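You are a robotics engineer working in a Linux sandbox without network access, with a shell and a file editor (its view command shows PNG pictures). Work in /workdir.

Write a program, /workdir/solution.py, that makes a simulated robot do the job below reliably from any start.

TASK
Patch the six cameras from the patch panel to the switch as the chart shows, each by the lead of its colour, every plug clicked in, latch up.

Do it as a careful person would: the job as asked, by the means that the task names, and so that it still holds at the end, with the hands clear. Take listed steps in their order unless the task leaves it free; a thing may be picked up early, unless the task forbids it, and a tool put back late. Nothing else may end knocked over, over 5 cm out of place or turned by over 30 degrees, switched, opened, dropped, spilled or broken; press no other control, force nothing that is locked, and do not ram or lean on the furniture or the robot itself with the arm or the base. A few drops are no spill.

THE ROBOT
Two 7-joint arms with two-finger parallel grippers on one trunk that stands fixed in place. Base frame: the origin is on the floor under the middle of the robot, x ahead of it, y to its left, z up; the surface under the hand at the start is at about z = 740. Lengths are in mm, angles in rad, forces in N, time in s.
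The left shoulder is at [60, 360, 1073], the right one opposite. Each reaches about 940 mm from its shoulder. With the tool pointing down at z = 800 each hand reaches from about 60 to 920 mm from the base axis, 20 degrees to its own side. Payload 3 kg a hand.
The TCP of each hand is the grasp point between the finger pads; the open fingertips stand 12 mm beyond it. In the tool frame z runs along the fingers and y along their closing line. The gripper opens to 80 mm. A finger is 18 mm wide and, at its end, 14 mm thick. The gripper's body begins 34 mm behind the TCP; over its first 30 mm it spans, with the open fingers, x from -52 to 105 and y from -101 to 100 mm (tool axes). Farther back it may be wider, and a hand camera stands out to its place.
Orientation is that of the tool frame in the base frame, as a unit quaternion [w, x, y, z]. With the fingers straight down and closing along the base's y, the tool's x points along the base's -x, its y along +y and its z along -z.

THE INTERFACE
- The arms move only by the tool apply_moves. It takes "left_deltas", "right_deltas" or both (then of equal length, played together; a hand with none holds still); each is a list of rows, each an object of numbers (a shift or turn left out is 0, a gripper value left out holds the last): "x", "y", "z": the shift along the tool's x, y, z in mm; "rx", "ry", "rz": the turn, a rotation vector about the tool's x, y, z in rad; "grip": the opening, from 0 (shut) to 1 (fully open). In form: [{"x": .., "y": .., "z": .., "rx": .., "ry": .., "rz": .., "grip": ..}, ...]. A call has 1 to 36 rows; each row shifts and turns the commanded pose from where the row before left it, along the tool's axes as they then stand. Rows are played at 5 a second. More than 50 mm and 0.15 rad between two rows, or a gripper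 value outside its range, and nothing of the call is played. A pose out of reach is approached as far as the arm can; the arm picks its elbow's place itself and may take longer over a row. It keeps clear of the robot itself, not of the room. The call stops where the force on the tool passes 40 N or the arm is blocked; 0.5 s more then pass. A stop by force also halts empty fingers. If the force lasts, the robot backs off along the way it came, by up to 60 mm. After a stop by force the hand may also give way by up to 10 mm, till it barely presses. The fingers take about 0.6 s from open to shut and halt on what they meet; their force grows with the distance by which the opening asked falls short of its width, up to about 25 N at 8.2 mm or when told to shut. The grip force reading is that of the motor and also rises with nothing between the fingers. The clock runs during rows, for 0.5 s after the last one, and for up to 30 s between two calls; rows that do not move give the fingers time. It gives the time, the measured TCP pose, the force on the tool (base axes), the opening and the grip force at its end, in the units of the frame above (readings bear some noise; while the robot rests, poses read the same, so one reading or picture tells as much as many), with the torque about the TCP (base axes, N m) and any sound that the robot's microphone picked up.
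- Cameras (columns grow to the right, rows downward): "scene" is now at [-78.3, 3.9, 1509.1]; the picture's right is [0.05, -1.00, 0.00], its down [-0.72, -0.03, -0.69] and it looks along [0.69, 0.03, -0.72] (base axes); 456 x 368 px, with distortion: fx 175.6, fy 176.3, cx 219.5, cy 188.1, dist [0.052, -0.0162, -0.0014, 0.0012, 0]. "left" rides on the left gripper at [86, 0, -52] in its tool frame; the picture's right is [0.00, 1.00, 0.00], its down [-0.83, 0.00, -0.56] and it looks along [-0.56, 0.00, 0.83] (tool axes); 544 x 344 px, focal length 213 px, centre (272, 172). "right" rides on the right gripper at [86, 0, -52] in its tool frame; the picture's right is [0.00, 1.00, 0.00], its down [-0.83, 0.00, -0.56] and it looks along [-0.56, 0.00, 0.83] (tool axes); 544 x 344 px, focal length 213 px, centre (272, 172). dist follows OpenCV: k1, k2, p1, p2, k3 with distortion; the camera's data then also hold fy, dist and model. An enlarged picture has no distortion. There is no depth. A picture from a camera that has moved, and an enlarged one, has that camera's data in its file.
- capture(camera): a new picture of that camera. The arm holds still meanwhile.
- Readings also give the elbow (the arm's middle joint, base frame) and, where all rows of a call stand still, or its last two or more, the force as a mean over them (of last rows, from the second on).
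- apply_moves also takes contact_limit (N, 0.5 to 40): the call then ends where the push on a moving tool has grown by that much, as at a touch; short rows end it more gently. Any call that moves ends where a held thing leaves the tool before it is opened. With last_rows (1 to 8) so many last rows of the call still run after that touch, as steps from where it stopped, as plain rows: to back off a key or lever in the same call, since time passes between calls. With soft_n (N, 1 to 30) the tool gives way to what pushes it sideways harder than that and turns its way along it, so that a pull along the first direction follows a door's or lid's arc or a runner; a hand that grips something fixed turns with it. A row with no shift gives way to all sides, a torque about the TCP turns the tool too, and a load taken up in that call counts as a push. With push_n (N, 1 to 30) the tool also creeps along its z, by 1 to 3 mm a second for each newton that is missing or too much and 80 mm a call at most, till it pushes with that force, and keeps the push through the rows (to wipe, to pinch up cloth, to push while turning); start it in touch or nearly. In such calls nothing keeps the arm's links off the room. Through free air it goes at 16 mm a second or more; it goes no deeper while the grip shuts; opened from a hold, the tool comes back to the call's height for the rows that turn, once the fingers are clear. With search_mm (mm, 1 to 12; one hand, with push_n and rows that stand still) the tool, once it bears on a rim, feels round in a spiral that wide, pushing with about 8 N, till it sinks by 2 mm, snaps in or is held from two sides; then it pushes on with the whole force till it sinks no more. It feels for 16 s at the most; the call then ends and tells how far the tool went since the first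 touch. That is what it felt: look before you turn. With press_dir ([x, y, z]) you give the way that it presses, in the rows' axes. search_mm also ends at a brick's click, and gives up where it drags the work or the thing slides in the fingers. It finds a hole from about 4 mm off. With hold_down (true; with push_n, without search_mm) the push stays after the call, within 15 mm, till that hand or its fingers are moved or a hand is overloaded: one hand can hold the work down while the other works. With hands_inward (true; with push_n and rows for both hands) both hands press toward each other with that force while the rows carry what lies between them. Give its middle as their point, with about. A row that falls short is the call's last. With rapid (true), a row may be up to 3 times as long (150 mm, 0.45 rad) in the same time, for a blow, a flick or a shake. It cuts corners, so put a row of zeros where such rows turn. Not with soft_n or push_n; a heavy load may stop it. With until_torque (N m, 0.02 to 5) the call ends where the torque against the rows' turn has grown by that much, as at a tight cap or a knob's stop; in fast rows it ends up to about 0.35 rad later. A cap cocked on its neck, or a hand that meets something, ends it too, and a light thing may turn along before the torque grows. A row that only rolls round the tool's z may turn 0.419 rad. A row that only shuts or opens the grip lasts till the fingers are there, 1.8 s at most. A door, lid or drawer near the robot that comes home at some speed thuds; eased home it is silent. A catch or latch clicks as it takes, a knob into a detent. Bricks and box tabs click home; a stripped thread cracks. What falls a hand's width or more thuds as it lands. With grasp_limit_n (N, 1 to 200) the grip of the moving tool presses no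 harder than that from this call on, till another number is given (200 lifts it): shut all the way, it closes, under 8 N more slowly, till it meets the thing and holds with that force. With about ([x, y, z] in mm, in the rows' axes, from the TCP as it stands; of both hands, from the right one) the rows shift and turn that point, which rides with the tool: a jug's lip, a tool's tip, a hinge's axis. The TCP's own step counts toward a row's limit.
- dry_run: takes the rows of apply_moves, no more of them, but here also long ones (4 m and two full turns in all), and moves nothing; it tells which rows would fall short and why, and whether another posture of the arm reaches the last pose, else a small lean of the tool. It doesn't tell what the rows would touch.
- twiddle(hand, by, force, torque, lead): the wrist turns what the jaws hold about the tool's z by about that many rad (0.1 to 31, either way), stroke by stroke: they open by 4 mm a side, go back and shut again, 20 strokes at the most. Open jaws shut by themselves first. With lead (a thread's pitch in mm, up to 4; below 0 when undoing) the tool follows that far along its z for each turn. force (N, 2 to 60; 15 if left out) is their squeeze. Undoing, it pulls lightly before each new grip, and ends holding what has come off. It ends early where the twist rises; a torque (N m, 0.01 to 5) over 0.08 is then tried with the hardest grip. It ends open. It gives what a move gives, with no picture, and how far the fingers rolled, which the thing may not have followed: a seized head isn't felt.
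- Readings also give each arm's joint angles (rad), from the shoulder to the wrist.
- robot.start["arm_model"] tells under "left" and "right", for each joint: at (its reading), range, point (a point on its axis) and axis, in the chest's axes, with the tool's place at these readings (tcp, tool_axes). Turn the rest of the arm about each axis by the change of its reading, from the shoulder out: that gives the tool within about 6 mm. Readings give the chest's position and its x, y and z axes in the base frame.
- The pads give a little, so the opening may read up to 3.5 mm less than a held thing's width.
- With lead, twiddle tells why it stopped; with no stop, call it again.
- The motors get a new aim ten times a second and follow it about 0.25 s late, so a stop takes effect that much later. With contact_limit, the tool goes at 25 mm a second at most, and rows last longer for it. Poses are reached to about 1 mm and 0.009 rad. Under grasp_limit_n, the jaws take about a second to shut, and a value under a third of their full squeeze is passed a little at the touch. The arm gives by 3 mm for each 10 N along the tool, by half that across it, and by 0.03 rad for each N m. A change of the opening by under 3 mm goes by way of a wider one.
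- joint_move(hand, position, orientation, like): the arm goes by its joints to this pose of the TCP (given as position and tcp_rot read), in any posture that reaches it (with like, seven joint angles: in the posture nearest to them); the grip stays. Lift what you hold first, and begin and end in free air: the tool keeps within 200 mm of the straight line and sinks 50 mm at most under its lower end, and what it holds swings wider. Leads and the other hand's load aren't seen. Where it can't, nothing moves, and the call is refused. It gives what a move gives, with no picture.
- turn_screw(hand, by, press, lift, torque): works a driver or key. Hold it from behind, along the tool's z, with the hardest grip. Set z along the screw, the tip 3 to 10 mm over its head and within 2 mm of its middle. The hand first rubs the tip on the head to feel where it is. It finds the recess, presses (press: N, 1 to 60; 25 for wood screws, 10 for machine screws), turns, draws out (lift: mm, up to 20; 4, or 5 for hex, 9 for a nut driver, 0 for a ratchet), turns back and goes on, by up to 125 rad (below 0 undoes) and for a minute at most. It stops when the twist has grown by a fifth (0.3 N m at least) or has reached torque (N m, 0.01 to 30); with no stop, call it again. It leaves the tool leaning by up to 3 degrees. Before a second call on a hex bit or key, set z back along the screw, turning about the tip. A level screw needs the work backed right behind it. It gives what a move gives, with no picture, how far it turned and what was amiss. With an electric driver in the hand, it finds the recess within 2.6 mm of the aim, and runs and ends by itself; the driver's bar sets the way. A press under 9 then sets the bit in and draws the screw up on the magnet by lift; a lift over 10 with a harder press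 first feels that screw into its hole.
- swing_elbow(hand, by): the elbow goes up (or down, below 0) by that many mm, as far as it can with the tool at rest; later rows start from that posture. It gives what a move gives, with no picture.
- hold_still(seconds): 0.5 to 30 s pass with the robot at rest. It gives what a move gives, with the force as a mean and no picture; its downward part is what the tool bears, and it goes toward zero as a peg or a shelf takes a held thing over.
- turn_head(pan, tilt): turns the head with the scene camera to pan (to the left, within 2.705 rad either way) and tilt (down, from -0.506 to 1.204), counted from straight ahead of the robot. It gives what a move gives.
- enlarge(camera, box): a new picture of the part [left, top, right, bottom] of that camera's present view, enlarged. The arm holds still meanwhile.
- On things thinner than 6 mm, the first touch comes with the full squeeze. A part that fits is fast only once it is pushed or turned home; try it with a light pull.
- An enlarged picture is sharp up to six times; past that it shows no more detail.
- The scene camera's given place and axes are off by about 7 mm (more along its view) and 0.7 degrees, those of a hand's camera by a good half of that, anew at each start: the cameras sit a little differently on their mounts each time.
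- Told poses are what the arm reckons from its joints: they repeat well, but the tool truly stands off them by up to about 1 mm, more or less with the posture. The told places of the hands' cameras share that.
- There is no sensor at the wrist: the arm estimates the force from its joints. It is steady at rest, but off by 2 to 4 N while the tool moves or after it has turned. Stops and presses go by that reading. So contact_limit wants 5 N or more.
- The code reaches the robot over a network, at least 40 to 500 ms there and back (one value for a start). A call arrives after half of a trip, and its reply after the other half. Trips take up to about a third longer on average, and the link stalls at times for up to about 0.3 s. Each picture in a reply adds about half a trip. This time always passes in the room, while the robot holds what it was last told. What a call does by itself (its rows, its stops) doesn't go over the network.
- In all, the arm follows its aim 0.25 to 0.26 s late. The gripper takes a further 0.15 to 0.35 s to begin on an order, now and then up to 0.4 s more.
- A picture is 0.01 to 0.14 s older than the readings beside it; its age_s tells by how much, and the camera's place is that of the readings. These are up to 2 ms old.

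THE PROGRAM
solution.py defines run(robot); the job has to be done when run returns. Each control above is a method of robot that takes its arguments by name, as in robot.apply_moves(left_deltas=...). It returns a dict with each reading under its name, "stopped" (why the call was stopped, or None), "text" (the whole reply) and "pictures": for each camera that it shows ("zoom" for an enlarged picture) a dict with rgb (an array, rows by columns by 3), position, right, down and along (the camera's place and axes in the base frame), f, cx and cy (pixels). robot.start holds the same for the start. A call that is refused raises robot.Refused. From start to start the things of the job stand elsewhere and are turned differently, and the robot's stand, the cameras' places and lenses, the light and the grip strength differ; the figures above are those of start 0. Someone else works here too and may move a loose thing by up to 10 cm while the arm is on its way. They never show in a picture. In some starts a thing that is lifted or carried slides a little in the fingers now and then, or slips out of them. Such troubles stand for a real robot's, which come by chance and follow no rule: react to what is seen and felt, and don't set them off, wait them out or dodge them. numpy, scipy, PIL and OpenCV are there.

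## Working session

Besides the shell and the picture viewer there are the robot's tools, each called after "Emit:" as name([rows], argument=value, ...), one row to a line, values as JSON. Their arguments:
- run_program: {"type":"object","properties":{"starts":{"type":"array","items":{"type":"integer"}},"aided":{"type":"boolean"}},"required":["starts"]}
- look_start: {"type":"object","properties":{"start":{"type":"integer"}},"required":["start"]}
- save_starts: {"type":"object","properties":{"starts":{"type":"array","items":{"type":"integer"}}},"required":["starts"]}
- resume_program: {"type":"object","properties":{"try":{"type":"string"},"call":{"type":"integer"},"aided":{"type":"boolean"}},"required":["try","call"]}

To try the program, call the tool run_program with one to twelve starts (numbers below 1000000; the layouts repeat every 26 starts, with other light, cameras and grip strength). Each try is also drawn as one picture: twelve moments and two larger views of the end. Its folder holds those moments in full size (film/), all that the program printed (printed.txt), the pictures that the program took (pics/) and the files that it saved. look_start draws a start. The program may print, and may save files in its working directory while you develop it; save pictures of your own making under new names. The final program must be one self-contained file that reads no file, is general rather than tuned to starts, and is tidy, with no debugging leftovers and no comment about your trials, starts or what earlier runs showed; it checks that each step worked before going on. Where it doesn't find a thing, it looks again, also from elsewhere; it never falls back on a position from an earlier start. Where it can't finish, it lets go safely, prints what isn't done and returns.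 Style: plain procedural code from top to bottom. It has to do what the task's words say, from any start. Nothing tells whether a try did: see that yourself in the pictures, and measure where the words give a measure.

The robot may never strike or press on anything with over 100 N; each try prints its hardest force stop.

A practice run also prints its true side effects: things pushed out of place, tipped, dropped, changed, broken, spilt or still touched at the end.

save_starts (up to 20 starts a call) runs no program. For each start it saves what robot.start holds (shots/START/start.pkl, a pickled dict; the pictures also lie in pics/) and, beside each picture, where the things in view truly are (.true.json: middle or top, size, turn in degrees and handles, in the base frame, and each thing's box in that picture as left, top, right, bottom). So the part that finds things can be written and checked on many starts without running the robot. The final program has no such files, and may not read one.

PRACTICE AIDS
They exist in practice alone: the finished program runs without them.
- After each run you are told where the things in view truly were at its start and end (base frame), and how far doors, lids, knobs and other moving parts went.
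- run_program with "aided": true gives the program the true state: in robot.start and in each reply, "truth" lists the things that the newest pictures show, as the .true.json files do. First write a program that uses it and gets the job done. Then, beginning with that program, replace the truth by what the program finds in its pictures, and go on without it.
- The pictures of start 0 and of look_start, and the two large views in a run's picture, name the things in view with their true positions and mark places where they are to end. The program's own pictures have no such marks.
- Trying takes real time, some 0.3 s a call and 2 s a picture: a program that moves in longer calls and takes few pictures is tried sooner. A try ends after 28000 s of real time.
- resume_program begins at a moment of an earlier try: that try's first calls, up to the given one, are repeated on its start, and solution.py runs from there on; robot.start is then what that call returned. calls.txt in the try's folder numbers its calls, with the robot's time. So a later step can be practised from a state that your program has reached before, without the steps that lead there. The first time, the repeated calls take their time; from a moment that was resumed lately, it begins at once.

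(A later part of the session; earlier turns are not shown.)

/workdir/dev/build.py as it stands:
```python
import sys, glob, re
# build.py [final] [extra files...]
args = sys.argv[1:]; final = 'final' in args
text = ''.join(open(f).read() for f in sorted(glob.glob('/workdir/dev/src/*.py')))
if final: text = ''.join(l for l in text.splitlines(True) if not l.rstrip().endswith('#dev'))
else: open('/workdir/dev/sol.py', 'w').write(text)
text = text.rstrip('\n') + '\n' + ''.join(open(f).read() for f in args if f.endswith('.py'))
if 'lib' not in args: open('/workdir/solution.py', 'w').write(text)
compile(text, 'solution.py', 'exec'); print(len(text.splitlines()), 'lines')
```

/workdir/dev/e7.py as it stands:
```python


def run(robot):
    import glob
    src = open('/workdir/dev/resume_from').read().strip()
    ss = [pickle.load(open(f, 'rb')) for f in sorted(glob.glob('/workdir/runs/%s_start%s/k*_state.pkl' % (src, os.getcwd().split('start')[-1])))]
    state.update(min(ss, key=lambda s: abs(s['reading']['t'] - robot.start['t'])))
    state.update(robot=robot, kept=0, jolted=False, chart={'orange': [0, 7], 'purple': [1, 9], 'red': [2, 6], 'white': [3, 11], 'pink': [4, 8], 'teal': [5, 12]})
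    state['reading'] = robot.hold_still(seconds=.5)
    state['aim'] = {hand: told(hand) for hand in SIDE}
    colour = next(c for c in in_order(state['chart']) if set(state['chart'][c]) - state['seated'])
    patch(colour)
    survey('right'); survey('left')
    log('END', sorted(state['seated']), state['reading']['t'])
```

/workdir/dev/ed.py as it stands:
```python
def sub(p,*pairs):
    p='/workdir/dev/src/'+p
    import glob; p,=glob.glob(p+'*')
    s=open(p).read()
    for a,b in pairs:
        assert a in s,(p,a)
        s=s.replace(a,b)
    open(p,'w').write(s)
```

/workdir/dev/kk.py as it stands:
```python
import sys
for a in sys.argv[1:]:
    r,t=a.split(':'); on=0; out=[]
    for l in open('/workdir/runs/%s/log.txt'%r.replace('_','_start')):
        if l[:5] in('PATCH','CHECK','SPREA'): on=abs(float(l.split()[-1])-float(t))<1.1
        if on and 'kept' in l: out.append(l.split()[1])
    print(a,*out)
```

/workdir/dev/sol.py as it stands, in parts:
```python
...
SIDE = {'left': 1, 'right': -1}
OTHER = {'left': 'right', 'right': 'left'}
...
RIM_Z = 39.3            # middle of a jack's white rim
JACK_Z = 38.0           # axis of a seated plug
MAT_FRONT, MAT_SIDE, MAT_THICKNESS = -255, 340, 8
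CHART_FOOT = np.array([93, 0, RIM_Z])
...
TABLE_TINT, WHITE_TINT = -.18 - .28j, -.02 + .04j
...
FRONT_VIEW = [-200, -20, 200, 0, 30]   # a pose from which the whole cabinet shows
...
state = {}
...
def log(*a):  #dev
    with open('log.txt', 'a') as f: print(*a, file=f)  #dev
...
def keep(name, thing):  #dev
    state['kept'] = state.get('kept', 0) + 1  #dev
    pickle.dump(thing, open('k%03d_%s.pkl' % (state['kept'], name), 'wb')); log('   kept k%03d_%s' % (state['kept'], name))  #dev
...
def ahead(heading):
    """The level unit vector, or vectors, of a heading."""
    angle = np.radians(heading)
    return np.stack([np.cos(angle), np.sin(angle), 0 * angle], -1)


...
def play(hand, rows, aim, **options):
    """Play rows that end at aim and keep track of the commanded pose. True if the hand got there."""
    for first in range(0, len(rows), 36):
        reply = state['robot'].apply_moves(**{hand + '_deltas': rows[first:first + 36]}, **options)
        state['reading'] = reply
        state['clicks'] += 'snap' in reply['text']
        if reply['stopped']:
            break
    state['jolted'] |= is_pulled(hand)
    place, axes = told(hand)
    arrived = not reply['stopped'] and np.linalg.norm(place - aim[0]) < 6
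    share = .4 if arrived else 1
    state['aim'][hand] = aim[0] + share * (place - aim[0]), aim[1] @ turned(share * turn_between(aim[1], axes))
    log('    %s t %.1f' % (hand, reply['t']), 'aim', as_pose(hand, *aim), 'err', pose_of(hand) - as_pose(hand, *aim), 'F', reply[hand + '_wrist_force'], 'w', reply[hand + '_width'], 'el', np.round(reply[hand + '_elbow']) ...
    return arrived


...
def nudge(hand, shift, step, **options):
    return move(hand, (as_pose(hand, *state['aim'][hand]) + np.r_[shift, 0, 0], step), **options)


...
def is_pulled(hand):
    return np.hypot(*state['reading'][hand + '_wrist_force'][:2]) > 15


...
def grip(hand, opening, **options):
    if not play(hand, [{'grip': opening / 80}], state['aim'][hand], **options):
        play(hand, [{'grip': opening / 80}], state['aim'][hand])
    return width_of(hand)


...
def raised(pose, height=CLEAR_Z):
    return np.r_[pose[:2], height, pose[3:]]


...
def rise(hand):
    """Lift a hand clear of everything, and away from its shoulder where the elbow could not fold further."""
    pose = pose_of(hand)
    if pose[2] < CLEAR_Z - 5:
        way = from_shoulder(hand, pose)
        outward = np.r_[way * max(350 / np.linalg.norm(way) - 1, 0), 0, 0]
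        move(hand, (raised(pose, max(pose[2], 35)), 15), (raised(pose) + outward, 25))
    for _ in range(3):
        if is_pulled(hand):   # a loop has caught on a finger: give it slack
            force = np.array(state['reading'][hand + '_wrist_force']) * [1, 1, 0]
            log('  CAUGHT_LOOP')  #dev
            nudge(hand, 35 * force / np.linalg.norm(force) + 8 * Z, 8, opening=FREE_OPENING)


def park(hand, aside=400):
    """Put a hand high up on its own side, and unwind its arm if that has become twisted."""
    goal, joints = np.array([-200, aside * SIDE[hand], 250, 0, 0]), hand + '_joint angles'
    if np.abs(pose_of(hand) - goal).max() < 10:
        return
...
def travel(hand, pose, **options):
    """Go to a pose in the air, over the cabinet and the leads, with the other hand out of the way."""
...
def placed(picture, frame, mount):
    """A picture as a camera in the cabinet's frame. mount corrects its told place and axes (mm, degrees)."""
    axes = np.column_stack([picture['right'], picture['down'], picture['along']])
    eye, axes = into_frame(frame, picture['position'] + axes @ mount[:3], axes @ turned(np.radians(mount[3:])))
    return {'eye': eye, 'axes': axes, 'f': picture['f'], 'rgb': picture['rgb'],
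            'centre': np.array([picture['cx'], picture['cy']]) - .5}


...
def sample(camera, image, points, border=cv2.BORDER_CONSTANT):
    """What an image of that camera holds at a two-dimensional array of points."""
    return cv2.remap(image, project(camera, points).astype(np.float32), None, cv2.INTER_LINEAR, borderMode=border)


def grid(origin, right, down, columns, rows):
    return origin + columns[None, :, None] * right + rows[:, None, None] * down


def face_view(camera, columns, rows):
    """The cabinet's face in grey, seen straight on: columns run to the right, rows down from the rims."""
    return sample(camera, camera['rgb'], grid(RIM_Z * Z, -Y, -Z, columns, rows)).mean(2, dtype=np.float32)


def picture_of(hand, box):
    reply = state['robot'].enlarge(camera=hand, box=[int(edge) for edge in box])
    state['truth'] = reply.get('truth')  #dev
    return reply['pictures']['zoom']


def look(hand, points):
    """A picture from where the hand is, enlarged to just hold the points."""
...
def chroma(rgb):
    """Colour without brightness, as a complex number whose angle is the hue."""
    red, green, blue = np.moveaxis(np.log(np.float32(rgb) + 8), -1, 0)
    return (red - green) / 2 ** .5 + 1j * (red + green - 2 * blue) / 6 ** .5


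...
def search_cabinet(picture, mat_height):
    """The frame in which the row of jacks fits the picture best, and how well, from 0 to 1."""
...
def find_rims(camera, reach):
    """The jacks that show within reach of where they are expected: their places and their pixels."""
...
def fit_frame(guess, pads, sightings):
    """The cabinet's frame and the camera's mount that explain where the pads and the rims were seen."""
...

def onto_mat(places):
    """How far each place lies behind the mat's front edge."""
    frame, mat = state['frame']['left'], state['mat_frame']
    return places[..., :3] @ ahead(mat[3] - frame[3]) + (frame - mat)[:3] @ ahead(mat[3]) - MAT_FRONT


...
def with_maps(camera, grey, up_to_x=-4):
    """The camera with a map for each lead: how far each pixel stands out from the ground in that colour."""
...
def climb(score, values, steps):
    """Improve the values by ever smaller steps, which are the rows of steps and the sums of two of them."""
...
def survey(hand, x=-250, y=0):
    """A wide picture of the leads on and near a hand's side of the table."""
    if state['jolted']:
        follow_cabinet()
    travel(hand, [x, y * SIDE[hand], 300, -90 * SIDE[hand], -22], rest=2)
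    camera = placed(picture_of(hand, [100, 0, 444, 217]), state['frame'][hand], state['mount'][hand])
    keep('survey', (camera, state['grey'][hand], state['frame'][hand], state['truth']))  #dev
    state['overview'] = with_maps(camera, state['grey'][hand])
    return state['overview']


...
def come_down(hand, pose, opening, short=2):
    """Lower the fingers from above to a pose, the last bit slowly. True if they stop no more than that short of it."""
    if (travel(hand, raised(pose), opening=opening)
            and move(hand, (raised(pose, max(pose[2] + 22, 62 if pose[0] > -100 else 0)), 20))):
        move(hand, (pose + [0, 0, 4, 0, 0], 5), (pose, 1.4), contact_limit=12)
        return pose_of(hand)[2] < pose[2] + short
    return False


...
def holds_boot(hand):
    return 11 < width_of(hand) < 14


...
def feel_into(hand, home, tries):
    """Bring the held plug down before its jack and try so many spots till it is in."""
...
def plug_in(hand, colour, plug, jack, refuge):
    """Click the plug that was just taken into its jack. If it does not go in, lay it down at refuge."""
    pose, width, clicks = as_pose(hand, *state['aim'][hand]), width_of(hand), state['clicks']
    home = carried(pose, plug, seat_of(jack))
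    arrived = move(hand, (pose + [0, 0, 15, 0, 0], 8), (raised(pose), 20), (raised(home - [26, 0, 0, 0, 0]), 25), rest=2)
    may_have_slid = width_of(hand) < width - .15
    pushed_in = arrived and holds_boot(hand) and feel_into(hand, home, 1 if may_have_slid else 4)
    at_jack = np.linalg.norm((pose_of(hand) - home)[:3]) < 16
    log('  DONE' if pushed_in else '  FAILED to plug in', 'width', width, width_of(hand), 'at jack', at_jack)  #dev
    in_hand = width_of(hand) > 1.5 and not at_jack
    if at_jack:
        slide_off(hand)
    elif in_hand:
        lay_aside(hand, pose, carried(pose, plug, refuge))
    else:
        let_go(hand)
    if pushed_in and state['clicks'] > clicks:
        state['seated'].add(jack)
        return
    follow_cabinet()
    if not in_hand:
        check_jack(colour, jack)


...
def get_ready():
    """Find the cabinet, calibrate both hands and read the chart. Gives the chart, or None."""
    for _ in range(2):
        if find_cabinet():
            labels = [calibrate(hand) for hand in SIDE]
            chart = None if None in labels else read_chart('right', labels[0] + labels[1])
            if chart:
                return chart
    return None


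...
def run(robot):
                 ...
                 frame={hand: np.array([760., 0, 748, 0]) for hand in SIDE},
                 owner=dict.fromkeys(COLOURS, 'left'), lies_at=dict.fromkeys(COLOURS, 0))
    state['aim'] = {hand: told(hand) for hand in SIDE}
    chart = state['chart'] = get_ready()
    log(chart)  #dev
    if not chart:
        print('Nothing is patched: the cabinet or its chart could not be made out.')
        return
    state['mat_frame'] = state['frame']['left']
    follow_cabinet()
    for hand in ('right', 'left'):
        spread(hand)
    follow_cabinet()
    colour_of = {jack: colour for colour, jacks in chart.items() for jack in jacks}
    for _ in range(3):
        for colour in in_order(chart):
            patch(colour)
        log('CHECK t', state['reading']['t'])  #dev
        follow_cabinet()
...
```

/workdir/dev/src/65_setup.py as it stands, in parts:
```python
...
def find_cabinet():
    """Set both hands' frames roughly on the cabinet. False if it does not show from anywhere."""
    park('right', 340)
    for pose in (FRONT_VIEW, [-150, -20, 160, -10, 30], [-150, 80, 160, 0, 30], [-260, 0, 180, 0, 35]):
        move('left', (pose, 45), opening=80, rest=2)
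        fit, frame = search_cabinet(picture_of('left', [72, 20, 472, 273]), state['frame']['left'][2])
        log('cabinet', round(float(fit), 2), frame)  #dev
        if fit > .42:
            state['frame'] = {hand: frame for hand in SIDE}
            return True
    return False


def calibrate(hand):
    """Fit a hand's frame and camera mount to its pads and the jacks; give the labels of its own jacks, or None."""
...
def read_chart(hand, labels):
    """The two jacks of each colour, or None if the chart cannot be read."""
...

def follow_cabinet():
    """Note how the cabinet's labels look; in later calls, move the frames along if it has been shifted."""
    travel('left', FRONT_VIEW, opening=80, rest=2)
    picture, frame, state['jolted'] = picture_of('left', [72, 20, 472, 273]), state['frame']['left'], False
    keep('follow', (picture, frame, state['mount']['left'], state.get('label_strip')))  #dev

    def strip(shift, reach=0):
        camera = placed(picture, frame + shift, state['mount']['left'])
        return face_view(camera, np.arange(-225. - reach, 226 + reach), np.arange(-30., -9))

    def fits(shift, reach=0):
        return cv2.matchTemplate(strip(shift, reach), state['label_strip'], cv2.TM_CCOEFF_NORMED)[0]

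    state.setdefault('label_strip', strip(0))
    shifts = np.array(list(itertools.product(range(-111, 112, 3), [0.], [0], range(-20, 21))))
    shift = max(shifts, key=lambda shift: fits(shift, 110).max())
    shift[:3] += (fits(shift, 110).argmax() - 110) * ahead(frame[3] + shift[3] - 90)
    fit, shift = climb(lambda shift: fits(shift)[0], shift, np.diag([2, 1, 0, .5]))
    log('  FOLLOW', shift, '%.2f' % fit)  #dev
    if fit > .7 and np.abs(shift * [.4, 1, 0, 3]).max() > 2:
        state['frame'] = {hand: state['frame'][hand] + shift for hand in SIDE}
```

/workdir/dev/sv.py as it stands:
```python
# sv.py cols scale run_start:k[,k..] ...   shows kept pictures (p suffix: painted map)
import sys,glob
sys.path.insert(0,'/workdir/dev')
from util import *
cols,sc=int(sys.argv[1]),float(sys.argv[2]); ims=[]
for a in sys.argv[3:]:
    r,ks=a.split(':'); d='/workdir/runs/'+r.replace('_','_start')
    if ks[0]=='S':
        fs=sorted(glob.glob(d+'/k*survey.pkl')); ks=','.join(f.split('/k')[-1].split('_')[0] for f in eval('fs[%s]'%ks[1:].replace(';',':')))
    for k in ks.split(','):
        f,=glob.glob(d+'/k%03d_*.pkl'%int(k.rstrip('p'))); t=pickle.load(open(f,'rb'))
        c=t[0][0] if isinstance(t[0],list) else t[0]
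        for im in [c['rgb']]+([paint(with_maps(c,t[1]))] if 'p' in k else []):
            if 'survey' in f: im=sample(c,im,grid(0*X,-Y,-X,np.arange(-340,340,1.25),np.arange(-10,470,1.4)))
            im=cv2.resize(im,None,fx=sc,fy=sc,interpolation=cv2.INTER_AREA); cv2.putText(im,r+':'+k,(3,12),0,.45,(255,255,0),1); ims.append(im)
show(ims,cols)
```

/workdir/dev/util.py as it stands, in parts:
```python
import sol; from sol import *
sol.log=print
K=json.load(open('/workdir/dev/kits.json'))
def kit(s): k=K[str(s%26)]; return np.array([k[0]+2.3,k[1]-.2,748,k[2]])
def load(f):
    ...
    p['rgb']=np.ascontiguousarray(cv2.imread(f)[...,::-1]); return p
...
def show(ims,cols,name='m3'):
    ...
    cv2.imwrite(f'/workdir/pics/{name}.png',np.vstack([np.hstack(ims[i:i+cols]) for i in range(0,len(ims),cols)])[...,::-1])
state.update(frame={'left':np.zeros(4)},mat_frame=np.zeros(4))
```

View /workdir/pics/m3.png

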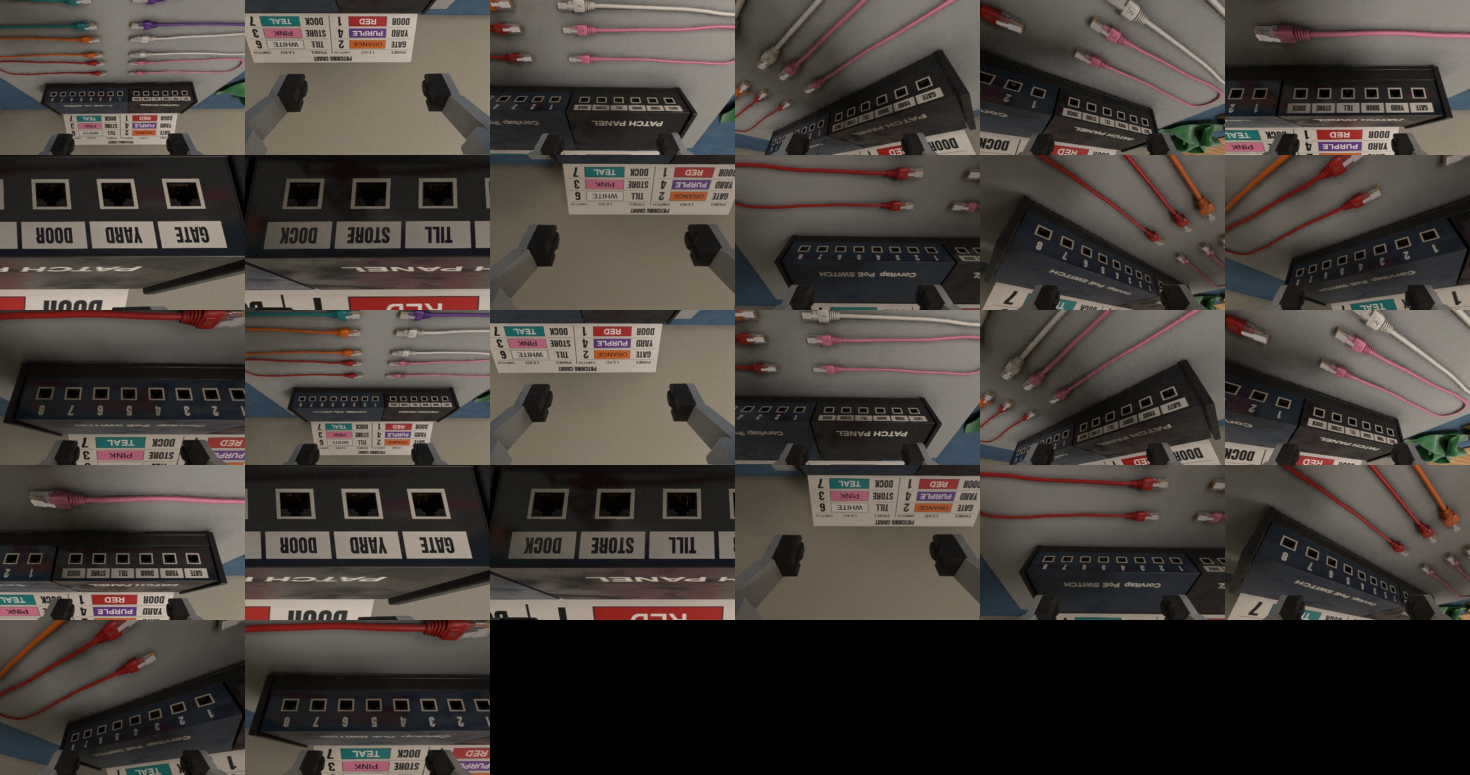

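```bash
cd /workdir/dev; python3 - <<'E'
from ed import sub
sub('40',('''def search_cabinet(picture, mat_height):''','''def search_cabinet(picture, mount, mat_height):'''),("placed(picture, frame, np.zeros(6)), columns","placed(picture, frame, mount), columns"))
sub('65',("search_cabinet(picture_of('left', [72, 20, 472, 273]), state['frame']['left'][2])","search_cabinet(picture_of('left', ABOVE_FINGERS), state['mount']['left'], state['frame']['left'][2])"),
("        picture = picture_of(hand, [72, 20, 472, 273])\n","        picture = picture_of(hand, ABOVE_FINGERS)\n"),
("picture_of('left', [72, 20, 472, 273])","picture_of('left', ABOVE_FINGERS)"),
("SIDE[hand], state['frame'][hand], state['mount'][hand]\n","SIDE[hand], state['frame']['left'], state['mount'][hand]\n"),
('''        state['frame'][hand], state['mount'][hand] = fit_frame(guess, pads, sightings)
        sightings.append((picture, *find_rims(placed(picture, state['frame'][hand], state['mount'][hand]), 10)))
    state['frame'][hand], state['mount'][hand] = frame, mount = fit_frame(guess, pads, sightings)
''','''        found = [find_rims(placed(picture, frame + [shift, 0, 0, 0], mount), 10) for shift in (0, -10, 10)]
        sightings.append((picture, *max(found, key=lambda rims: len(rims[0]))))
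        state['frame'][hand], state['mount'][hand] = frame, mount = fit_frame(guess, pads, sightings)
'''),
('''    for x, y, z, yaw, pitch in (''','''    frame, mount = fit_frame(guess, pads, sightings)
    for x, y, z, yaw, pitch in ('''))
sub('10',("FRONT_VIEW =","ABOVE_FINGERS = [72, 20, 472, 273]     # the part of a hand's picture that lies before its fingers\nFRONT_VIEW ="))
E
sed -i 's/ABOVE_FINGERS/OPEN_VIEW/g; s/^OPEN_VIEW = \[72, 20, 472, 273\]     /OPEN_VIEW = [72, 20, 472, 273]         /' src/*.py; python3 build.py lib
cat > t20.py <<'E'
from util import *
import glob
rng=np.random.default_rng(0); errs=[]; ms=[]; ge=[]
for f in sorted(glob.glob('/workdir/runs/0[23][0-9]_*/k00[12]_cal_*.pkl')):
    guess,pads,old=pickle.load(open(f,'rb'))
    ref,m0=fit_frame(guess,pads,old); ms.append(m0)
    if 'left' in f: ge.append(guess-ref)
    guess=ref+rng.choice([-1,1],4)*[14,6,3,2]; s=[]
    frame,mount=fit_frame(guess,pads,s)
    for picture,*_ in old:
        found=[find_rims(placed(picture,frame+[shift,0,0,0],mount),10) for shift in (0,-10,10)]
        s.append((picture,*max(found,key=lambda r:len(r[0])))); frame,mount=fit_frame(guess,pads,s)
    n=[len(a[1]) for a in s]; errs.append(frame-ref)
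    if sum(n)<26 or abs(frame-ref).max()>1: print(f[14:],n,frame-ref)
print(len(errs),np.std(errs,0),'mount sd',np.std(ms,0),np.mean(ms,0),'guess',np.mean(ge,0),np.std(ge,0),np.abs(ge).max(0))
E
python3 t20.py; python3 seg.py 032_38 1024 1347 f | grep -v "seen\|250 0 \|250 -0 \| 125 \| 300 " | cut -c1-150
```

```text
1199 lines
032_start30/k002_cal_right.pkl [8, 8, 8, 7] [-12.7   2.7   1.4  -1. ]
80 [1.4 0.3 0.2 0.1] mount sd [2.8 2.6 4.9 0.2 0.2 0.2] [-0.3  0.1  0.1 -0.  -0.   0. ] guess [-0.5  0.3 -0.1  0. ] [4.5 3.9 3.  0.7] [11.1 10.1  6.4  1.4]
 l 1024.5 [-14 191 100 -180 -8] F[-0 0 -0] w 70.5
PATCH teal [5, 12] t 1024.5
 hold ('right', 0, 15) jack 12
 inspected teal [-382.8 -160.1 -3. 150.8 -2.9 0. ] fit 0.79 guess [-382. -160.3 150. ]
 crowding 0.00
 r 1046.0 [-381 -161 100 151 12] F[0 -2 1] w 22.2
 r 1047.7 [-381 -161 28 151 12] F[0 -2 0] w 22.2
 r 1050.1 [-381 -161 6 151 12] F[-0 1 2] w 22.2
 r 1051.5 [-381 -161 7 151 12] F[0 1 1] w 12.6
 r 1058.2 [-42 -164 100 -0 15] F[-2 1 -1] w 12.2
 r 1060.5 [-42 -164 47 -0 15] F[-1 2 1] w 12.2
 r 1062.3 [-33 -164 48 0 15] F[-1 0 -0] w 12.2
 r 1081.5 [-34 -164 47 0 15] err[14 -1 -6 0 -1] F[-5 2 0] w 12.2 ['the right : [4.9, -0.7, -6.0]']
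 r 1083.1 [-24 -165 41 0 14] err[5 -0 0 1 0] F[-1 2 -0] w 12.2 ["stop 3: CONTACT'"]
 FELT right yaw 0 click False off [-2.9 -1.3 -6. 0.3 -0.7] pulled 0.2 w 12.2
 r 1085.6 [-42 -166 41 0 15] F[0 -1 0] w 12.2
 FAILED to plug in width 12.6 12.2 at jack False
 r 1088.8 [-42 -167 100 -0 15] F[-2 0 0] w 12.2
 r 1103.8 [-381 -161 100 151 15] F[0 -2 -0] w 12.2
 r 1108.8 [-381 -160 7 151 15] err[-0 1 6 -0 -0] F[2 1 3] w 12.2 ["stop 10: CONTACT'"]
 r 1110.7 [-381 -160 7 151 15] err[-0 1 5 -0 0] F[-1 0 2] w 12.2 ["stop 4: CONTACT'"]
 r 1112.3 [-381 -160 12 150 15] F[-0 1 3] w 25.9
 r 1114.0 [-373 -146 15 150 15] F[-1 -1 -1] w 55.9
 r 1115.9 [-373 -147 33 150 15] F[-0 1 -1] w 55.9
 r 1117.4 [-373 -147 33 150 15] F[-2 0 -0] w 70.0
 r 1119.3 [-373 -147 100 150 15] F[-0 -0 0] w 70.0
 l 1127.7 [-200 -20 200 -0 30] F[-4 -4 5] w 80.0
 FOLLOW [0. 0. 0. 0.1] 0.97
PATCH teal [5, 12] t 1127.7
 hold ('right', 0, 8) jack 12
 inspected teal [-363.4 -137.9 -2.2 124.5 8. 0. ] fit 0.79 guess [-363.9 -139.1 130. ]
 crowding 0.00
 r 1153.0 [-362 -140 100 124 16] F[0 -0 0] w 21.9
 r 1154.9 [-362 -140 29 124 16] F[2 0 0] w 21.9
 r 1157.2 [-362 -140 7 124 16] F[-1 0 0] w 21.9
 r 1158.7 [-362 -140 7 124 16] F[-0 -0 0] w 12.4
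 r 1164.7 [-41 -164 100 -0 8] F[-2 0 1] w 12.4
 r 1167.0 [-41 -164 48 -0 8] F[-2 1 -0] w 12.4
 r 1168.7 [-32 -164 48 0 8] F[0 -2 1] w 12.4
 r 1176.3 [-32 -164 47 0 8] err[19 -0 0 0 -0] F[-2 2 -0] w 12.4 ['the right : [11.7, -0.7, 1.1]', 'heard: snap', 'stop 1: it sank| is
 r 1178.3 [-18 -164 48 0 8] err[5 0 0 -0 0] F[0 -0 -0] w 12.4 ["stop 5: CONTACT'"]
 FELT right yaw 0 click True off [ 2. -0.5 -0.1 0.2 -0.5] pulled 0.0 w 12.4
 r 1179.4 [-13 -164 48 0 8] F[0 -0 -0] w 12.4
 DONE width 12.4 12.4 at jack True
 r 1181.0 [-13 -164 48 0 8] F[0 -0 -0] w 13.2
 r 1183.3 [-14 -164 64 0 8] F[1 -2 -1] w 1.6 ['stop 6: the held thing left the tool| is now the measured one']
 r 1185.1 [-14 -164 62 0 8] F[0 -2 0] w 70.0
 r 1186.6 [-14 -164 100 0 8] F[1 -2 1] w 70.0
PATCH teal [5] t 1186.6
 hold ('left', -180, 8) jack 5
 inspected teal [-400.4 -195.5 -3.8 126.3 0. 0. ] fit 0.75 guess [-401.7 -196.6 130. ]
 crowding 0.00
 l 1207.8 [-400 -197 100 -54 -8] F[-2 -3 2] w 21.8
 l 1209.7 [-400 -197 28 -54 -8] F[-3 -4 3] w 21.8
 l 1212.0 [-400 -197 6 -54 -8] F[1 1 -0] w 21.8
 l 1213.5 [-400 -197 6 -54 -8] F[0 1 -0] w 12.4
 l 1219.7 [-41 52 100 -180 -8] F[2 4 -2] w 12.6
 l 1222.0 [-41 52 48 -180 -8] err[0 -0 5 -0 -0] F[-2 5 10] w 12.6
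 l 1223.4 [-32 52 48 -180 -8] err[-8 -0 6 -0 -0] F[1 -1 -0] w 12.6 ["stop 3: CONTACT'"]
 l 1240.8 [-40 52 53 -180 -8] err[5 5 1 0 0] F[-6 0 -1] w 12.4 ['the left : [4.4, 5.0, 0.7]']
 l 1243.5 [-40 57 54 -180 -8] err[2 1 2 -0 -0] F[-0 1 0] w 12.4
 FELT left yaw -180 click False off [-20.3 5. 6.3 -0.4 0.3] pulled 2.9 w 12.4
 l 1244.6 [-41 58 56 -180 -8] F[0 -0 -0] w 12.4
 l 1246.5 [-32 52 48 -180 -8] err[-3 1 3 -0 -0] F[-2 -1 -0] w 12.4 ["stop 5: CONTACT'"]
 l 1259.5 [-36 53 51 -180 -8] err[-0 3 10 0 1] F[-8 3 -3] w 12.4 ['the left : [0.3, 3.0, 10.5]']
 l 1262.2 [-40 56 61 -180 -7] err[3 -1 2 0 -0] F[1 -1 1] w 12.4
 FELT left yaw -180 click False off [-20.4 3.8 13.6 0. 0.7] pulled 2.3 w 12.4
 l 1263.3 [-41 55 64 -180 -8] F[-0 -0 -0] w 12.4
 l 1265.3 [-32 52 51 -180 -8] err[-3 0 4 0 -0] F[-2 0 -2] w 12.4 ["stop 6: CONTACT'"]
 l 1282.7 [-35 52 55 -180 -8] err[0 5 -6 -0 0] F[-6 2 1] w 12.4 ['the left : [0.4, 5.5, -5.6]']
 l 1285.4 [-40 57 50 -180 -8] err[2 1 0 0 -0] F[0 -0 -1] w 12.4
 FELT left yaw -180 click False off [-19.9 5.1 1.6 -0.1 0.2] pulled 2.5 w 12.4
 l 1286.6 [-41 58 50 -180 -8] F[0 -0 0] w 12.4
 l 1288.3 [-32 52 45 -180 -8] err[-3 2 1 -0 -0] F[-2 1 1] w 12.4 ["stop 4: CONTACT'"]
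 l 1305.7 [-35 54 46 -180 -8] err[1 10 2 -0 1] F[-9 -0 -1] w 12.4 ['the left : [0.9, 9.7, 2.7]']
 l 1308.4 [-39 64 48 -180 -8] err[3 0 3 -0 -1] F[-0 -0 0] w 12.4
 FELT left yaw -180 click False off [-19.1 11.5 0.1 -0.1 0.4] pulled 2.3 w 12.4
 l 1309.8 [-41 64 51 -180 -8] F[0 0 -0] w 12.4
 FAILED to plug in width 12.4 12.4 at jack False
 l 1312.7 [-40 64 100 -180 -8] F[0 1 -1] w 12.4
 l 1328.7 [-399 -2 100 -25 -8] F[-2 -3 4] w 12.4
 l 1333.9 [-399 -3 6 -25 -8] err[1 -1 4 -0 1] F[-2 1 3] w 12.4 ["stop 11: CONTACT'"]
 l 1335.4 [-399 -3 6 -25 -8] err[1 -1 4 1 0] F[0 0 10] w 12.4
 l 1337.7 [-398 -4 8 -25 -8] err[0 -0 3 0 0] F[2 0 0] w 26.6
 l 1339.5 [-392 10 12 -25 -8] err[-1 1 -3 0 -1] F[1 -1 -2] w 55.5
 l 1341.4 [-392 10 29 -25 -8] F[1 2 -0] w 55.5
 l 1342.7 [-392 10 28 -25 -8] F[1 2 -0] w 69.5
 l 1344.4 [-392 10 100 -25 -8] F[-1 2 -1] w 69.5
```

```bash
cd /workdir/dev; python3 kk.py 032_38:1127.7 032_38:1186.6 032_38:1347; python3 seg.py 032_38 1186 1208 f | cut -c1-150; python3 - <<'E'
import subprocess
ks=[w[1:4] for w in subprocess.getoutput('python3 kk.py 032_38:1127.7 032_38:1186.6 032_38:1347').split() if 'survey' in w]
print(subprocess.getoutput('python3 sv.py 3 1 032_38:'+','.join(ks)))
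E
```

```text
032_38:1127.7 k071_state k072_survey k073_inspect_teal
032_38:1186.6 k074_state k075_survey k076_inspect_teal k077_follow
032_38:1347 k078_state k079_survey k080_inspect_teal
 r 1186.6 [-14 -164 100 0 8] F[1 -2 1] w 70.0
PATCH teal [5] t 1186.6
 r 1190.6 [-250 -0 300 90 -22] F[0 -4 1] w 70.0
 seen teal 0.82 [-401 -196 130] 0.51 [-369 -243 -60] 0.43 [-354 -246 -40] 0.41 [ -87 -217 30]
 r 1195.8 [-200 -400 250 -0 0] F[1 -2 0] w 70.0
 hold ('left', -180, 8) jack 5
 l 1201.6 [-419 -231 125 -50 0] F[-2 -3 2] w 80.0
 l 1204.0 [-365 -186 125 -50 -0] F[-3 -4 4] w 80.0
 inspected teal [-400.4 -195.5 -3.8 126.3 0. 0. ] fit 0.75 guess [-401.7 -196.6 130. ]
 crowding 0.00
 l 1207.8 [-400 -197 100 -54 -8] F[-2 -3 2] w 21.8
```

View /workdir/pics/m3.png

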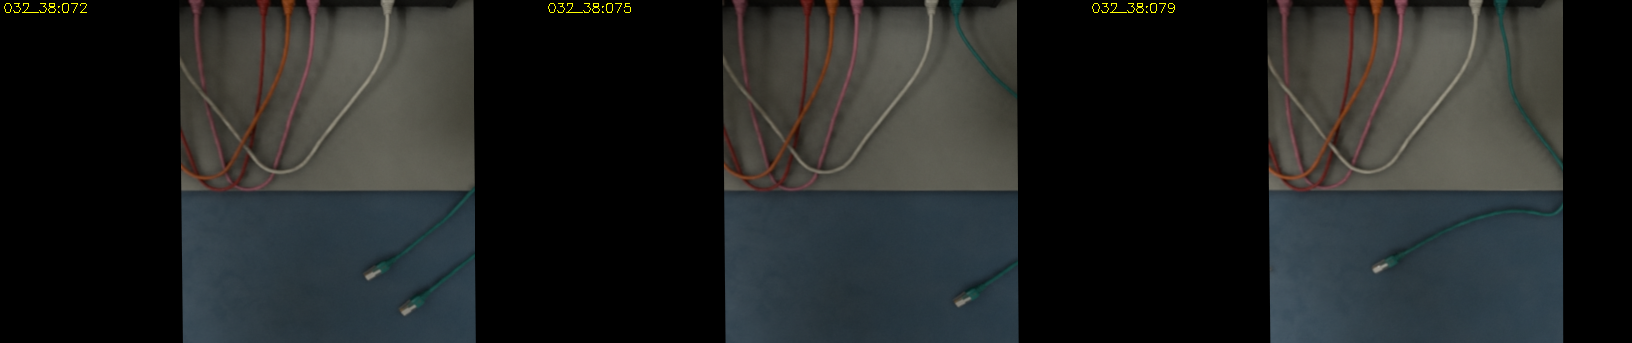

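```bash
cd /workdir/dev; python3 - <<'E'
import glob,re,numpy as np
np.set_printoptions(precision=1,suppress=True)
ok={}
for f in sorted(glob.glob('/workdir/runs/0[23][0-9]_*/log.txt')):
    seq=[]
    for l in open(f):
        if l.startswith('  inspected'): ins=np.array(re.findall(r'-?[\d.]+',l)[:6],float)
        if l.startswith('  FELT'):
            v=np.array(re.findall(r'-?[\d.]+',l),float); seq.append(('T' if 'True' in l else 'F')+str(v[1:4])); h=l.split()[1]
            if 'True' in l: ok.setdefault((h,abs(v[0])),[]).append(v[1:4])
        if l.startswith(('  DONE','  FAILED to plug')):
            if len(seq)>1 or seq and seq[0][0]=='F': print(f[14:27],h[0],int(v[0]),'rise',ins[4],'roll',ins[5],*seq,*l.split()[:-3][-2:],l.split()[0])
            seq=[]
for k,v in ok.items(): print(k,len(v),np.mean(v,0),np.std(v,0))
E
```

```text
022_start18/l l 0 rise -2.2 roll 12.0 F[2.  0.4 3. ] 12.5 12.5 DONE
025_start14/l l -180 rise -2.5 roll 0.0 F[ 3.4 -0.4 -1.9] 12.4 12.4 DONE
025_start14/l l 0 rise -2.8 roll 0.0 F[-9.3  1.3  1.5] T[ 3.3  0.2 -0.5] 12.4 12.4 DONE
025_start15/l l -180 rise -2.4 roll 0.0 F[ 1.2 -0.2 -2.3] 12.7 12.7 DONE
025_start20/l r 180 rise -4.1 roll 0.0 F[ 1.6 -0.1 -2.7] 12.3 12.3 DONE
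025_start20/l r 0 rise -2.9 roll 0.0 F[-10.7 -10.7  -2.3] T[ 1.7 -0.5 -0.5] 12.3 12.3 DONE
025_start20/l l -180 rise -1.9 roll 0.0 F[-13.2  -4.2  -8.5] T[-0.9 -0.3  2.2] 12.3 12.3 DONE
026_start21/l l 0 rise 0.0 roll 0.0 F[ 2.3 -0.2  2.5] 12.6 12.6 DONE
026_start21/l l 0 rise -2.9 roll 0.0 F[-11.5   1.    0.5] 12.6 12.3 FAILED
026_start22/l l 0 rise 0.0 roll -2.9 F[3.3 0.1 1.2] 12.5 12.5 DONE
031_start21/l l 0 rise -4.7 roll -2.9 F[-12.1   1.1   0.5] F[-12.1   1.    1.8] F[-12.3   1.1   4. ] T[ 0.1 -0.  -0.8] 12.6 12.6 DONE
032_start28/l r 180 rise 0.0 roll 0.0 F[-6.4  0.3 -6.8] F[-5.9 -0.2 -5.9] F[-9.8 -0.1 -2.1] T[ 2.5 -0.4  3.5] 12.5 12.2 DONE
032_start33/l r 0 rise 0.0 roll 0.0 F[-11.9  -3.9  -3.4] T[0.8 0.1 0.3] 12.5 12.5 DONE
032_start38/l r 0 rise -2.9 roll 0.0 F[-2.9 -1.3 -6. ] 12.6 12.2 FAILED
032_start38/l l -180 rise 0.0 roll 0.0 F[-20.3   5.    6.3] F[-20.4   3.8  13.6] F[-19.9   5.1   1.6] F[-19.1  11.5   0.1] 12.4 12.4 FAILED
('left', np.float64(0.0)) 76 [0.9 0.  0.1] [1.7 0.4 0.8]
('right', np.float64(180.0)) 68 [ 0.9 -0.1 -0.4] [1.5 0.3 0.8]
('right', np.float64(0.0)) 86 [ 0.7 -0.1  0.2] [1.8 0.3 0.6]
('left', np.float64(180.0)) 76 [ 0.8 -0.  -0.3] [1.4 0.3 0.6]
```

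```bash
cd /workdir/dev; python3 - <<'E'
from ed import sub
sub('10',("MAT_FRONT, MAT_SIDE, MAT_THICKNESS = -255, 340, 8","MAT_SIDE, MAT_THICKNESS = 340, 8"))
sub('20',("    state['jolted'] |= is_pulled(hand)\n",""))
sub('60',('''def onto_mat(places):
    """How far each place lies behind the mat's front edge."""
    frame, mat = state['frame']['left'], state['mat_frame']
    return places[..., :3] @ ahead(mat[3] - frame[3]) + (frame - mat)[:3] @ ahead(mat[3]) - MAT_FRONT
''','''def find_mat_edge(camera):
    """The x and the slant of the line along which the table's colour gives way to the mat's."""
    table, edges = np.float32((chroma(camera['rgb']) / TABLE_TINT).real), []
    for slant in np.arange(-20, 20.1, .5):
        places = grid(-255 * X, ahead(slant + 90), ahead(slant), np.arange(-100, 101, 4), np.arange(-120, 121))
        steps = -np.diff(cv2.GaussianBlur(sample(camera, table, places), (0, 0), 1).mean(1))
        edges.append((steps.max(), places[steps.argmax(), 25, 0] + .5, slant))
    return max(edges)[1:]


def onto_mat(places):
    """How far each place lies behind the mat's front edge."""
    x, slant = state['mat_edge']
    return (places[..., :3] - x * X) @ ahead(slant)
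'''))
s=open('src/65_setup.py').read(); i=s.index('def follow_cabinet')
open('src/65_setup.py','w').write(s[:i]+'''def label_strip(camera, wider=0, taller=0):
    """The band of the cabinet's face that bears the labels."""
    return face_view(camera, np.arange(-225. - wider, 226 + wider), np.arange(-30. - taller, -9 + taller))


def follow_cabinet():
    """Look at the cabinet from the front. If it has been shifted, move the frames along and give True."""
    travel('left', FRONT_VIEW, opening=80, rest=2)
    picture, frame = picture_of('left', OPEN_VIEW), state['frame']['left']
    keep('follow', (picture, frame, state['mount']['left'], state.get('label_strip')))  #dev

    def fits(shift, reach=0):
        strip = label_strip(placed(picture, frame + shift, state['mount']['left']), reach)
        return cv2.matchTemplate(strip, state['label_strip'], cv2.TM_CCOEFF_NORMED)[0]

    shifts = np.array(list(itertools.product(range(-111, 112, 3), [0.], [0], range(-20, 21))))
    shift = max(shifts, key=lambda shift: fits(shift, 110).max())
    shift[:3] += (fits(shift, 110).argmax() - 110) * ahead(frame[3] + shift[3] - 90)
    fit, shift = climb(lambda shift: fits(shift)[0], shift, np.diag([2, 1, 0, .5]))
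    log('  FOLLOW', shift, '%.2f' % fit)  #dev
    shifted = fit > .6 and np.any(abs(shift) > [5, 2, 1, .7])
    if shifted:
        state['frame'], state['alarms'] = {hand: state['frame'][hand] + shift for hand in SIDE}, 0
    return shifted


def cabinet_stayed(hand):
    """Whether a parked hand sees the labels on its side where they were. After three false alarms it is not asked."""
    if state['alarms'] >= 3:
        return True
    camera = look(hand, grid(RIM_Z * Z, SIDE[hand] * Y, Z, np.array([60, 260]), np.array([0, 40])))
    first = 0 if hand == 'left' else 320
    seen, known = label_strip(camera, 35, 10)[:, first:first + 200], state['label_strip'][:, first:first + 130]
    _, fit, _, spot = cv2.minMaxLoc(cv2.matchTemplate(seen, known, cv2.TM_CCOEFF_NORMED))
    stayed = fit > .5 and np.abs(np.array(spot) - [35, 10]).max() < 5
    log('   glance', hand, '%.2f' % fit, spot[0] - 35, spot[1] - 10); stayed or (log('  CAUGHT_SHIFT'), keep('glance', (camera, seen, known)))  #dev
    state['alarms'] += not stayed
    return stayed
''')
sub('65',('''    """Set both hands' frames roughly on the cabinet. False if it does not show from anywhere."""''','''    """Set both hands' frames roughly on the cabinet. Gives the picture that showed it, or None."""'''),
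('''        fit, frame = search_cabinet(picture_of('left', OPEN_VIEW), ''','''        picture = picture_of('left', OPEN_VIEW)
        fit, frame = search_cabinet(picture, '''),
('''            return True
    return False


def calibrate''','''            return picture
    return None


def calibrate'''))
sub('70',('''    if state['jolted']:
        follow_cabinet()
    travel(hand, [x, y * SIDE[hand], 300, -90 * SIDE[hand], -22], rest=2)
''','''    for _ in range(4):
        travel(hand, [x, y * SIDE[hand], 300, -90 * SIDE[hand], -22], rest=2)
        if cabinet_stayed(OTHER[hand]):
            break
        follow_cabinet()
'''),("    state['overview'] = with_maps(","    state['mat_edge'] = find_mat_edge(camera)\n    state['overview'] = with_maps("))
sub('75',("    if (travel(hand, raised(pose), opening=opening)\n","    if (travel(hand, raised(pose), opening=opening) and cabinet_stayed(OTHER[hand])\n"))
sub('80',("    pushed_in = arrived and holds_boot(hand) and feel_into(hand, home, 1 if may_have_slid else 4)\n",
"    ready = arrived and holds_boot(hand) and cabinet_stayed(OTHER[hand])\n    pushed_in = ready and feel_into(hand, home, 1 if may_have_slid else 4)\n"))
sub('90',('''    for _ in range(2):
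        if find_cabinet():
            labels = [calibrate(hand) for hand in SIDE]
            chart = None if None in labels else read_chart('right', labels[0] + labels[1])
            if chart:
                return chart
    return None
''','''    for _ in range(3):
        picture = find_cabinet()
        panel_labels = picture and calibrate('left')
        switch_labels = panel_labels and calibrate('right')
        chart = switch_labels and read_chart('right', panel_labels + switch_labels)
        if chart:
            state['label_strip'] = label_strip(placed(picture, state['frame']['left'], state['mount']['left']))
            if not follow_cabinet():
                return chart
    return None
'''),("jolted=False,","alarms=0,"),("    state['mat_frame'] = state['frame']['left']\n    follow_cabinet()\n",""))
E
sed -i "s/mat_frame=np.zeros(4)/mat_edge=(-255,0)/" util.py; sed -i "s/jolted=False/alarms=0, mat_edge=(-255, 0)/" e7.py; python3 build.py lib
cat > t21.py <<'E'
from util import *
import glob
t=time.time(); n=0
for d in sorted(glob.glob('/workdir/runs/03[2]_*')+glob.glob('/workdir/runs/02[68]_*')):
    e=np.array([find_mat_edge(pickle.load(open(f,'rb'))[0]) for f in sorted(glob.glob(d+'/k*survey.pkl'))]); n+=len(e)
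    if len(e): print(d[14:],len(e),e.min(0),np.median(e,0),e.max(0))
print((time.time()-t)/n)
E
python3 t21.py
```

```text
1230 lines
026_start21 147 [-298.9  -15.5] [-256.5    0. ] [-199.6   19. ]
026_start22 113 [-256.5   -0.5] [-254.5    0. ] [-253.5    1. ]
026_start23 49 [-257.5   -2. ] [-255.5   -0.5] [-251.5    0. ]
026_start24 63 [-271.2   -7.5] [-255.5    0. ] [-207.8   10.5]
026_start25 139 [-256.5   -1. ] [-255.5    0. ] [-253.5    1.5]
028_start21 21 [-256.5   -0.5] [-256.5   -0.5] [-255.5    0.5]
032_start156 37 [-254.5    0. ] [-254.5    0. ] [-253.5    0. ]
032_start28 36 [-255.5   -0.5] [-254.5    0. ] [-252.5    0. ]
032_start29 36 [-256.5   -0.5] [-256.5    0. ] [-255.5    0. ]
032_start31 37 [-255.5    0. ] [-254.5    0. ] [-253.5    0. ]
032_start33 38 [-257.5    0. ] [-256.5    0. ] [-255.5    0. ]
032_start36 36 [-255.5    0. ] [-254.5    0. ] [-254.5    0. ]
032_start38 38 [-257.5   -0.5] [-256.5    0. ] [-255.5    0. ]
032_start39 36 [-255.5    0. ] [-255.5    0. ] [-255.5    0. ]
032_start53 36 [-255.5   -0.5] [-254.5    0. ] [-254.5    0. ]
0.04004674831841772
```

```bash
cd /workdir/dev; cat > t22.py <<'E'
from util import *
import glob
ims=[]
for d in ['/workdir/runs/026_start21','/workdir/runs/026_start24']:
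    k=0
    for f in sorted(glob.glob(d+'/k*survey.pkl')):
        c=pickle.load(open(f,'rb'))[0]; e=find_mat_edge(c)
        if abs(e[0]+255)>4 and k<2: print(f,e,c['eye']); ims.append(c['rgb']); k+=1
show(ims,4) if ims else 0
E
python3 t22.py
```

```text
/workdir/runs/026_start21/k062_survey.pkl (np.float64(-199.5730641671085), np.float64(-15.5)) [-246.   -61.9  376.3]
/workdir/runs/026_start21/k063_survey.pkl (np.float64(-203.73260762976346), np.float64(-12.5)) [-186.8 -212.4  377. ]
/workdir/runs/026_start24/k057_survey.pkl (np.float64(-207.8021227832004), np.float64(-6.5)) [-251.1  -66.3  385.3]
/workdir/runs/026_start24/k058_survey.pkl (np.float64(-208.89353637680472), np.float64(-7.5)) [-191.3 -216.8  385.3]
```

View /workdir/pics/m3.png

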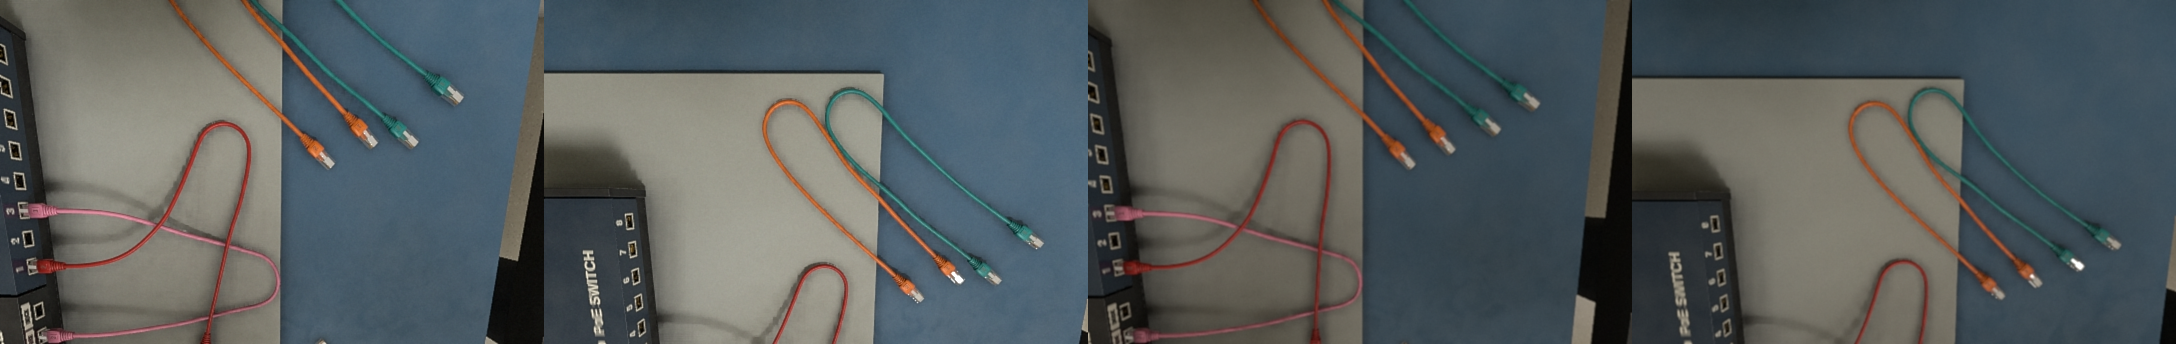

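```bash
cd /workdir/dev; python3 - <<'E'
from ed import sub
s=open('src/60_leads.py').read(); i=s.index('def find_mat_edge'); j=s.index('def onto_mat')
open('src/60_leads.py','w').write(s[:i]+'''def find_mat_edge(camera, grey):
    """The x and the slant of the line along which the table's colour gives way to the mat's."""
    table, edges = np.float32(np.sign(((chroma(camera['rgb']) - grey) / TABLE_TINT).real - .5)), []
    along, onward = camera['eye'][1] + np.arange(-100, 101, 4), np.arange(-380, -130)
    for slant in np.arange(-20, 20.1, .5):
        lead = np.cumsum(sample(camera, table, grid(0 * X, ahead(slant + 90), X, along, onward)).sum(1))
        edges.append((lead.max(), onward[lead.argmax()] + 1, slant))
    return max(edges)[1:]


'''.replace('lead','surplus')+s[j:])
sub('70',("find_mat_edge(camera)","find_mat_edge(camera, state['grey'][hand])"))
E
python3 build.py lib; sed -i "s/find_mat_edge(pickle.load(open(f,'rb'))\[0\])/find_mat_edge(*pickle.load(open(f,'rb'))[:2])/" t21.py; python3 t21.py
cat > inj2.py <<'E'


# dev: spoil the frames at some moment, as if everything had been moved; drop plugs late in the carry
import sys
_rng = np.random.default_rng(int(os.getcwd().split('start')[-1]))
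_shifts = {'plug_in': {int(_rng.integers(12))}, 'come_down': {int(_rng.integers(22))}}
_drops = {'plug_in': set(_rng.choice(13, 2, replace=False))}
_count, _count2, _move, _stayed = {'plug_in': -1}, {'plug_in': -1, 'come_down': -1}, move, cabinet_stayed
def cabinet_stayed(hand):
    who = sys._getframe(1).f_code.co_name
    if who in _count2:
        _count2[who] += 1
        if _count2[who] in _shifts[who]:
            shift = np.r_[_rng.uniform(15, 100) * ahead(_rng.uniform(0, 360)), _rng.uniform(-8, 8)]
            log('  INJECTSHIFT', shift)
            state['frame'] = {h: state['frame'][h] + shift for h in SIDE}
    return _stayed(hand)
def move(hand, *stops, **options):
    who = sys._getframe(1).f_code.co_name
    if who in _count:
        _count[who] += 1
        if _count[who] in _drops[who]:
            share = _rng.uniform(.6, 1)
            part = stops[1][0] + share * (stops[-1][0] - stops[1][0])
            log('  INJECT%d' % (10 * share))
            _move(hand, *stops[:2], (part, 25)); grip(hand, 40); grip(hand, 40)
            nudge(hand, 15 * Z, 10); grip(hand, 0)
            return False
    return _move(hand, *stops, **options)
E
python3 build.py inj2.py
```

```text
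1230 lines
026_start21 147 [-246.  -20.] [-233.   20.] [-181.   20.]
026_start22 113 [-254.  -20.] [-234.  -20.] [-181.   20.]
026_start23 49 [-243.  -20.] [-234.   20.] [-176.   20.]
026_start24 63 [-253.  -20.] [-236.  -20.] [-180.   20.]
026_start25 139 [-246.  -20.] [-234.  -20.] [-180.   20.]
028_start21 21 [-254.  -20.] [-235.     4.5] [-181.   20.]
032_start156 37 [-254.  -20.] [-240.    -1.5] [-233.   20.]
032_start28 36 [-252.  -20.] [-235.5  -20. ] [-231.   20.]
032_start29 36 [-255.  -20.] [-237.  -20.] [-234.   20.]
032_start31 37 [-243.  -20.] [-235.   -19.5] [-232.   20.]
032_start33 38 [-256.  -20.] [-240.5  -19.2] [-185.   20.]
032_start36 36 [-244.  -20.] [-234.5  -20. ] [-232.   20.]
032_start38 38 [-247.  -20.] [-236.  -20.] [-233.   20.]
032_start39 36 [-246.  -20.] [-235.  -20.] [-233.   20.]
032_start53 36 [-245.  -20.] [-234.  -20.] [-232.   20.]
0.031728659041243196
1259 lines
```

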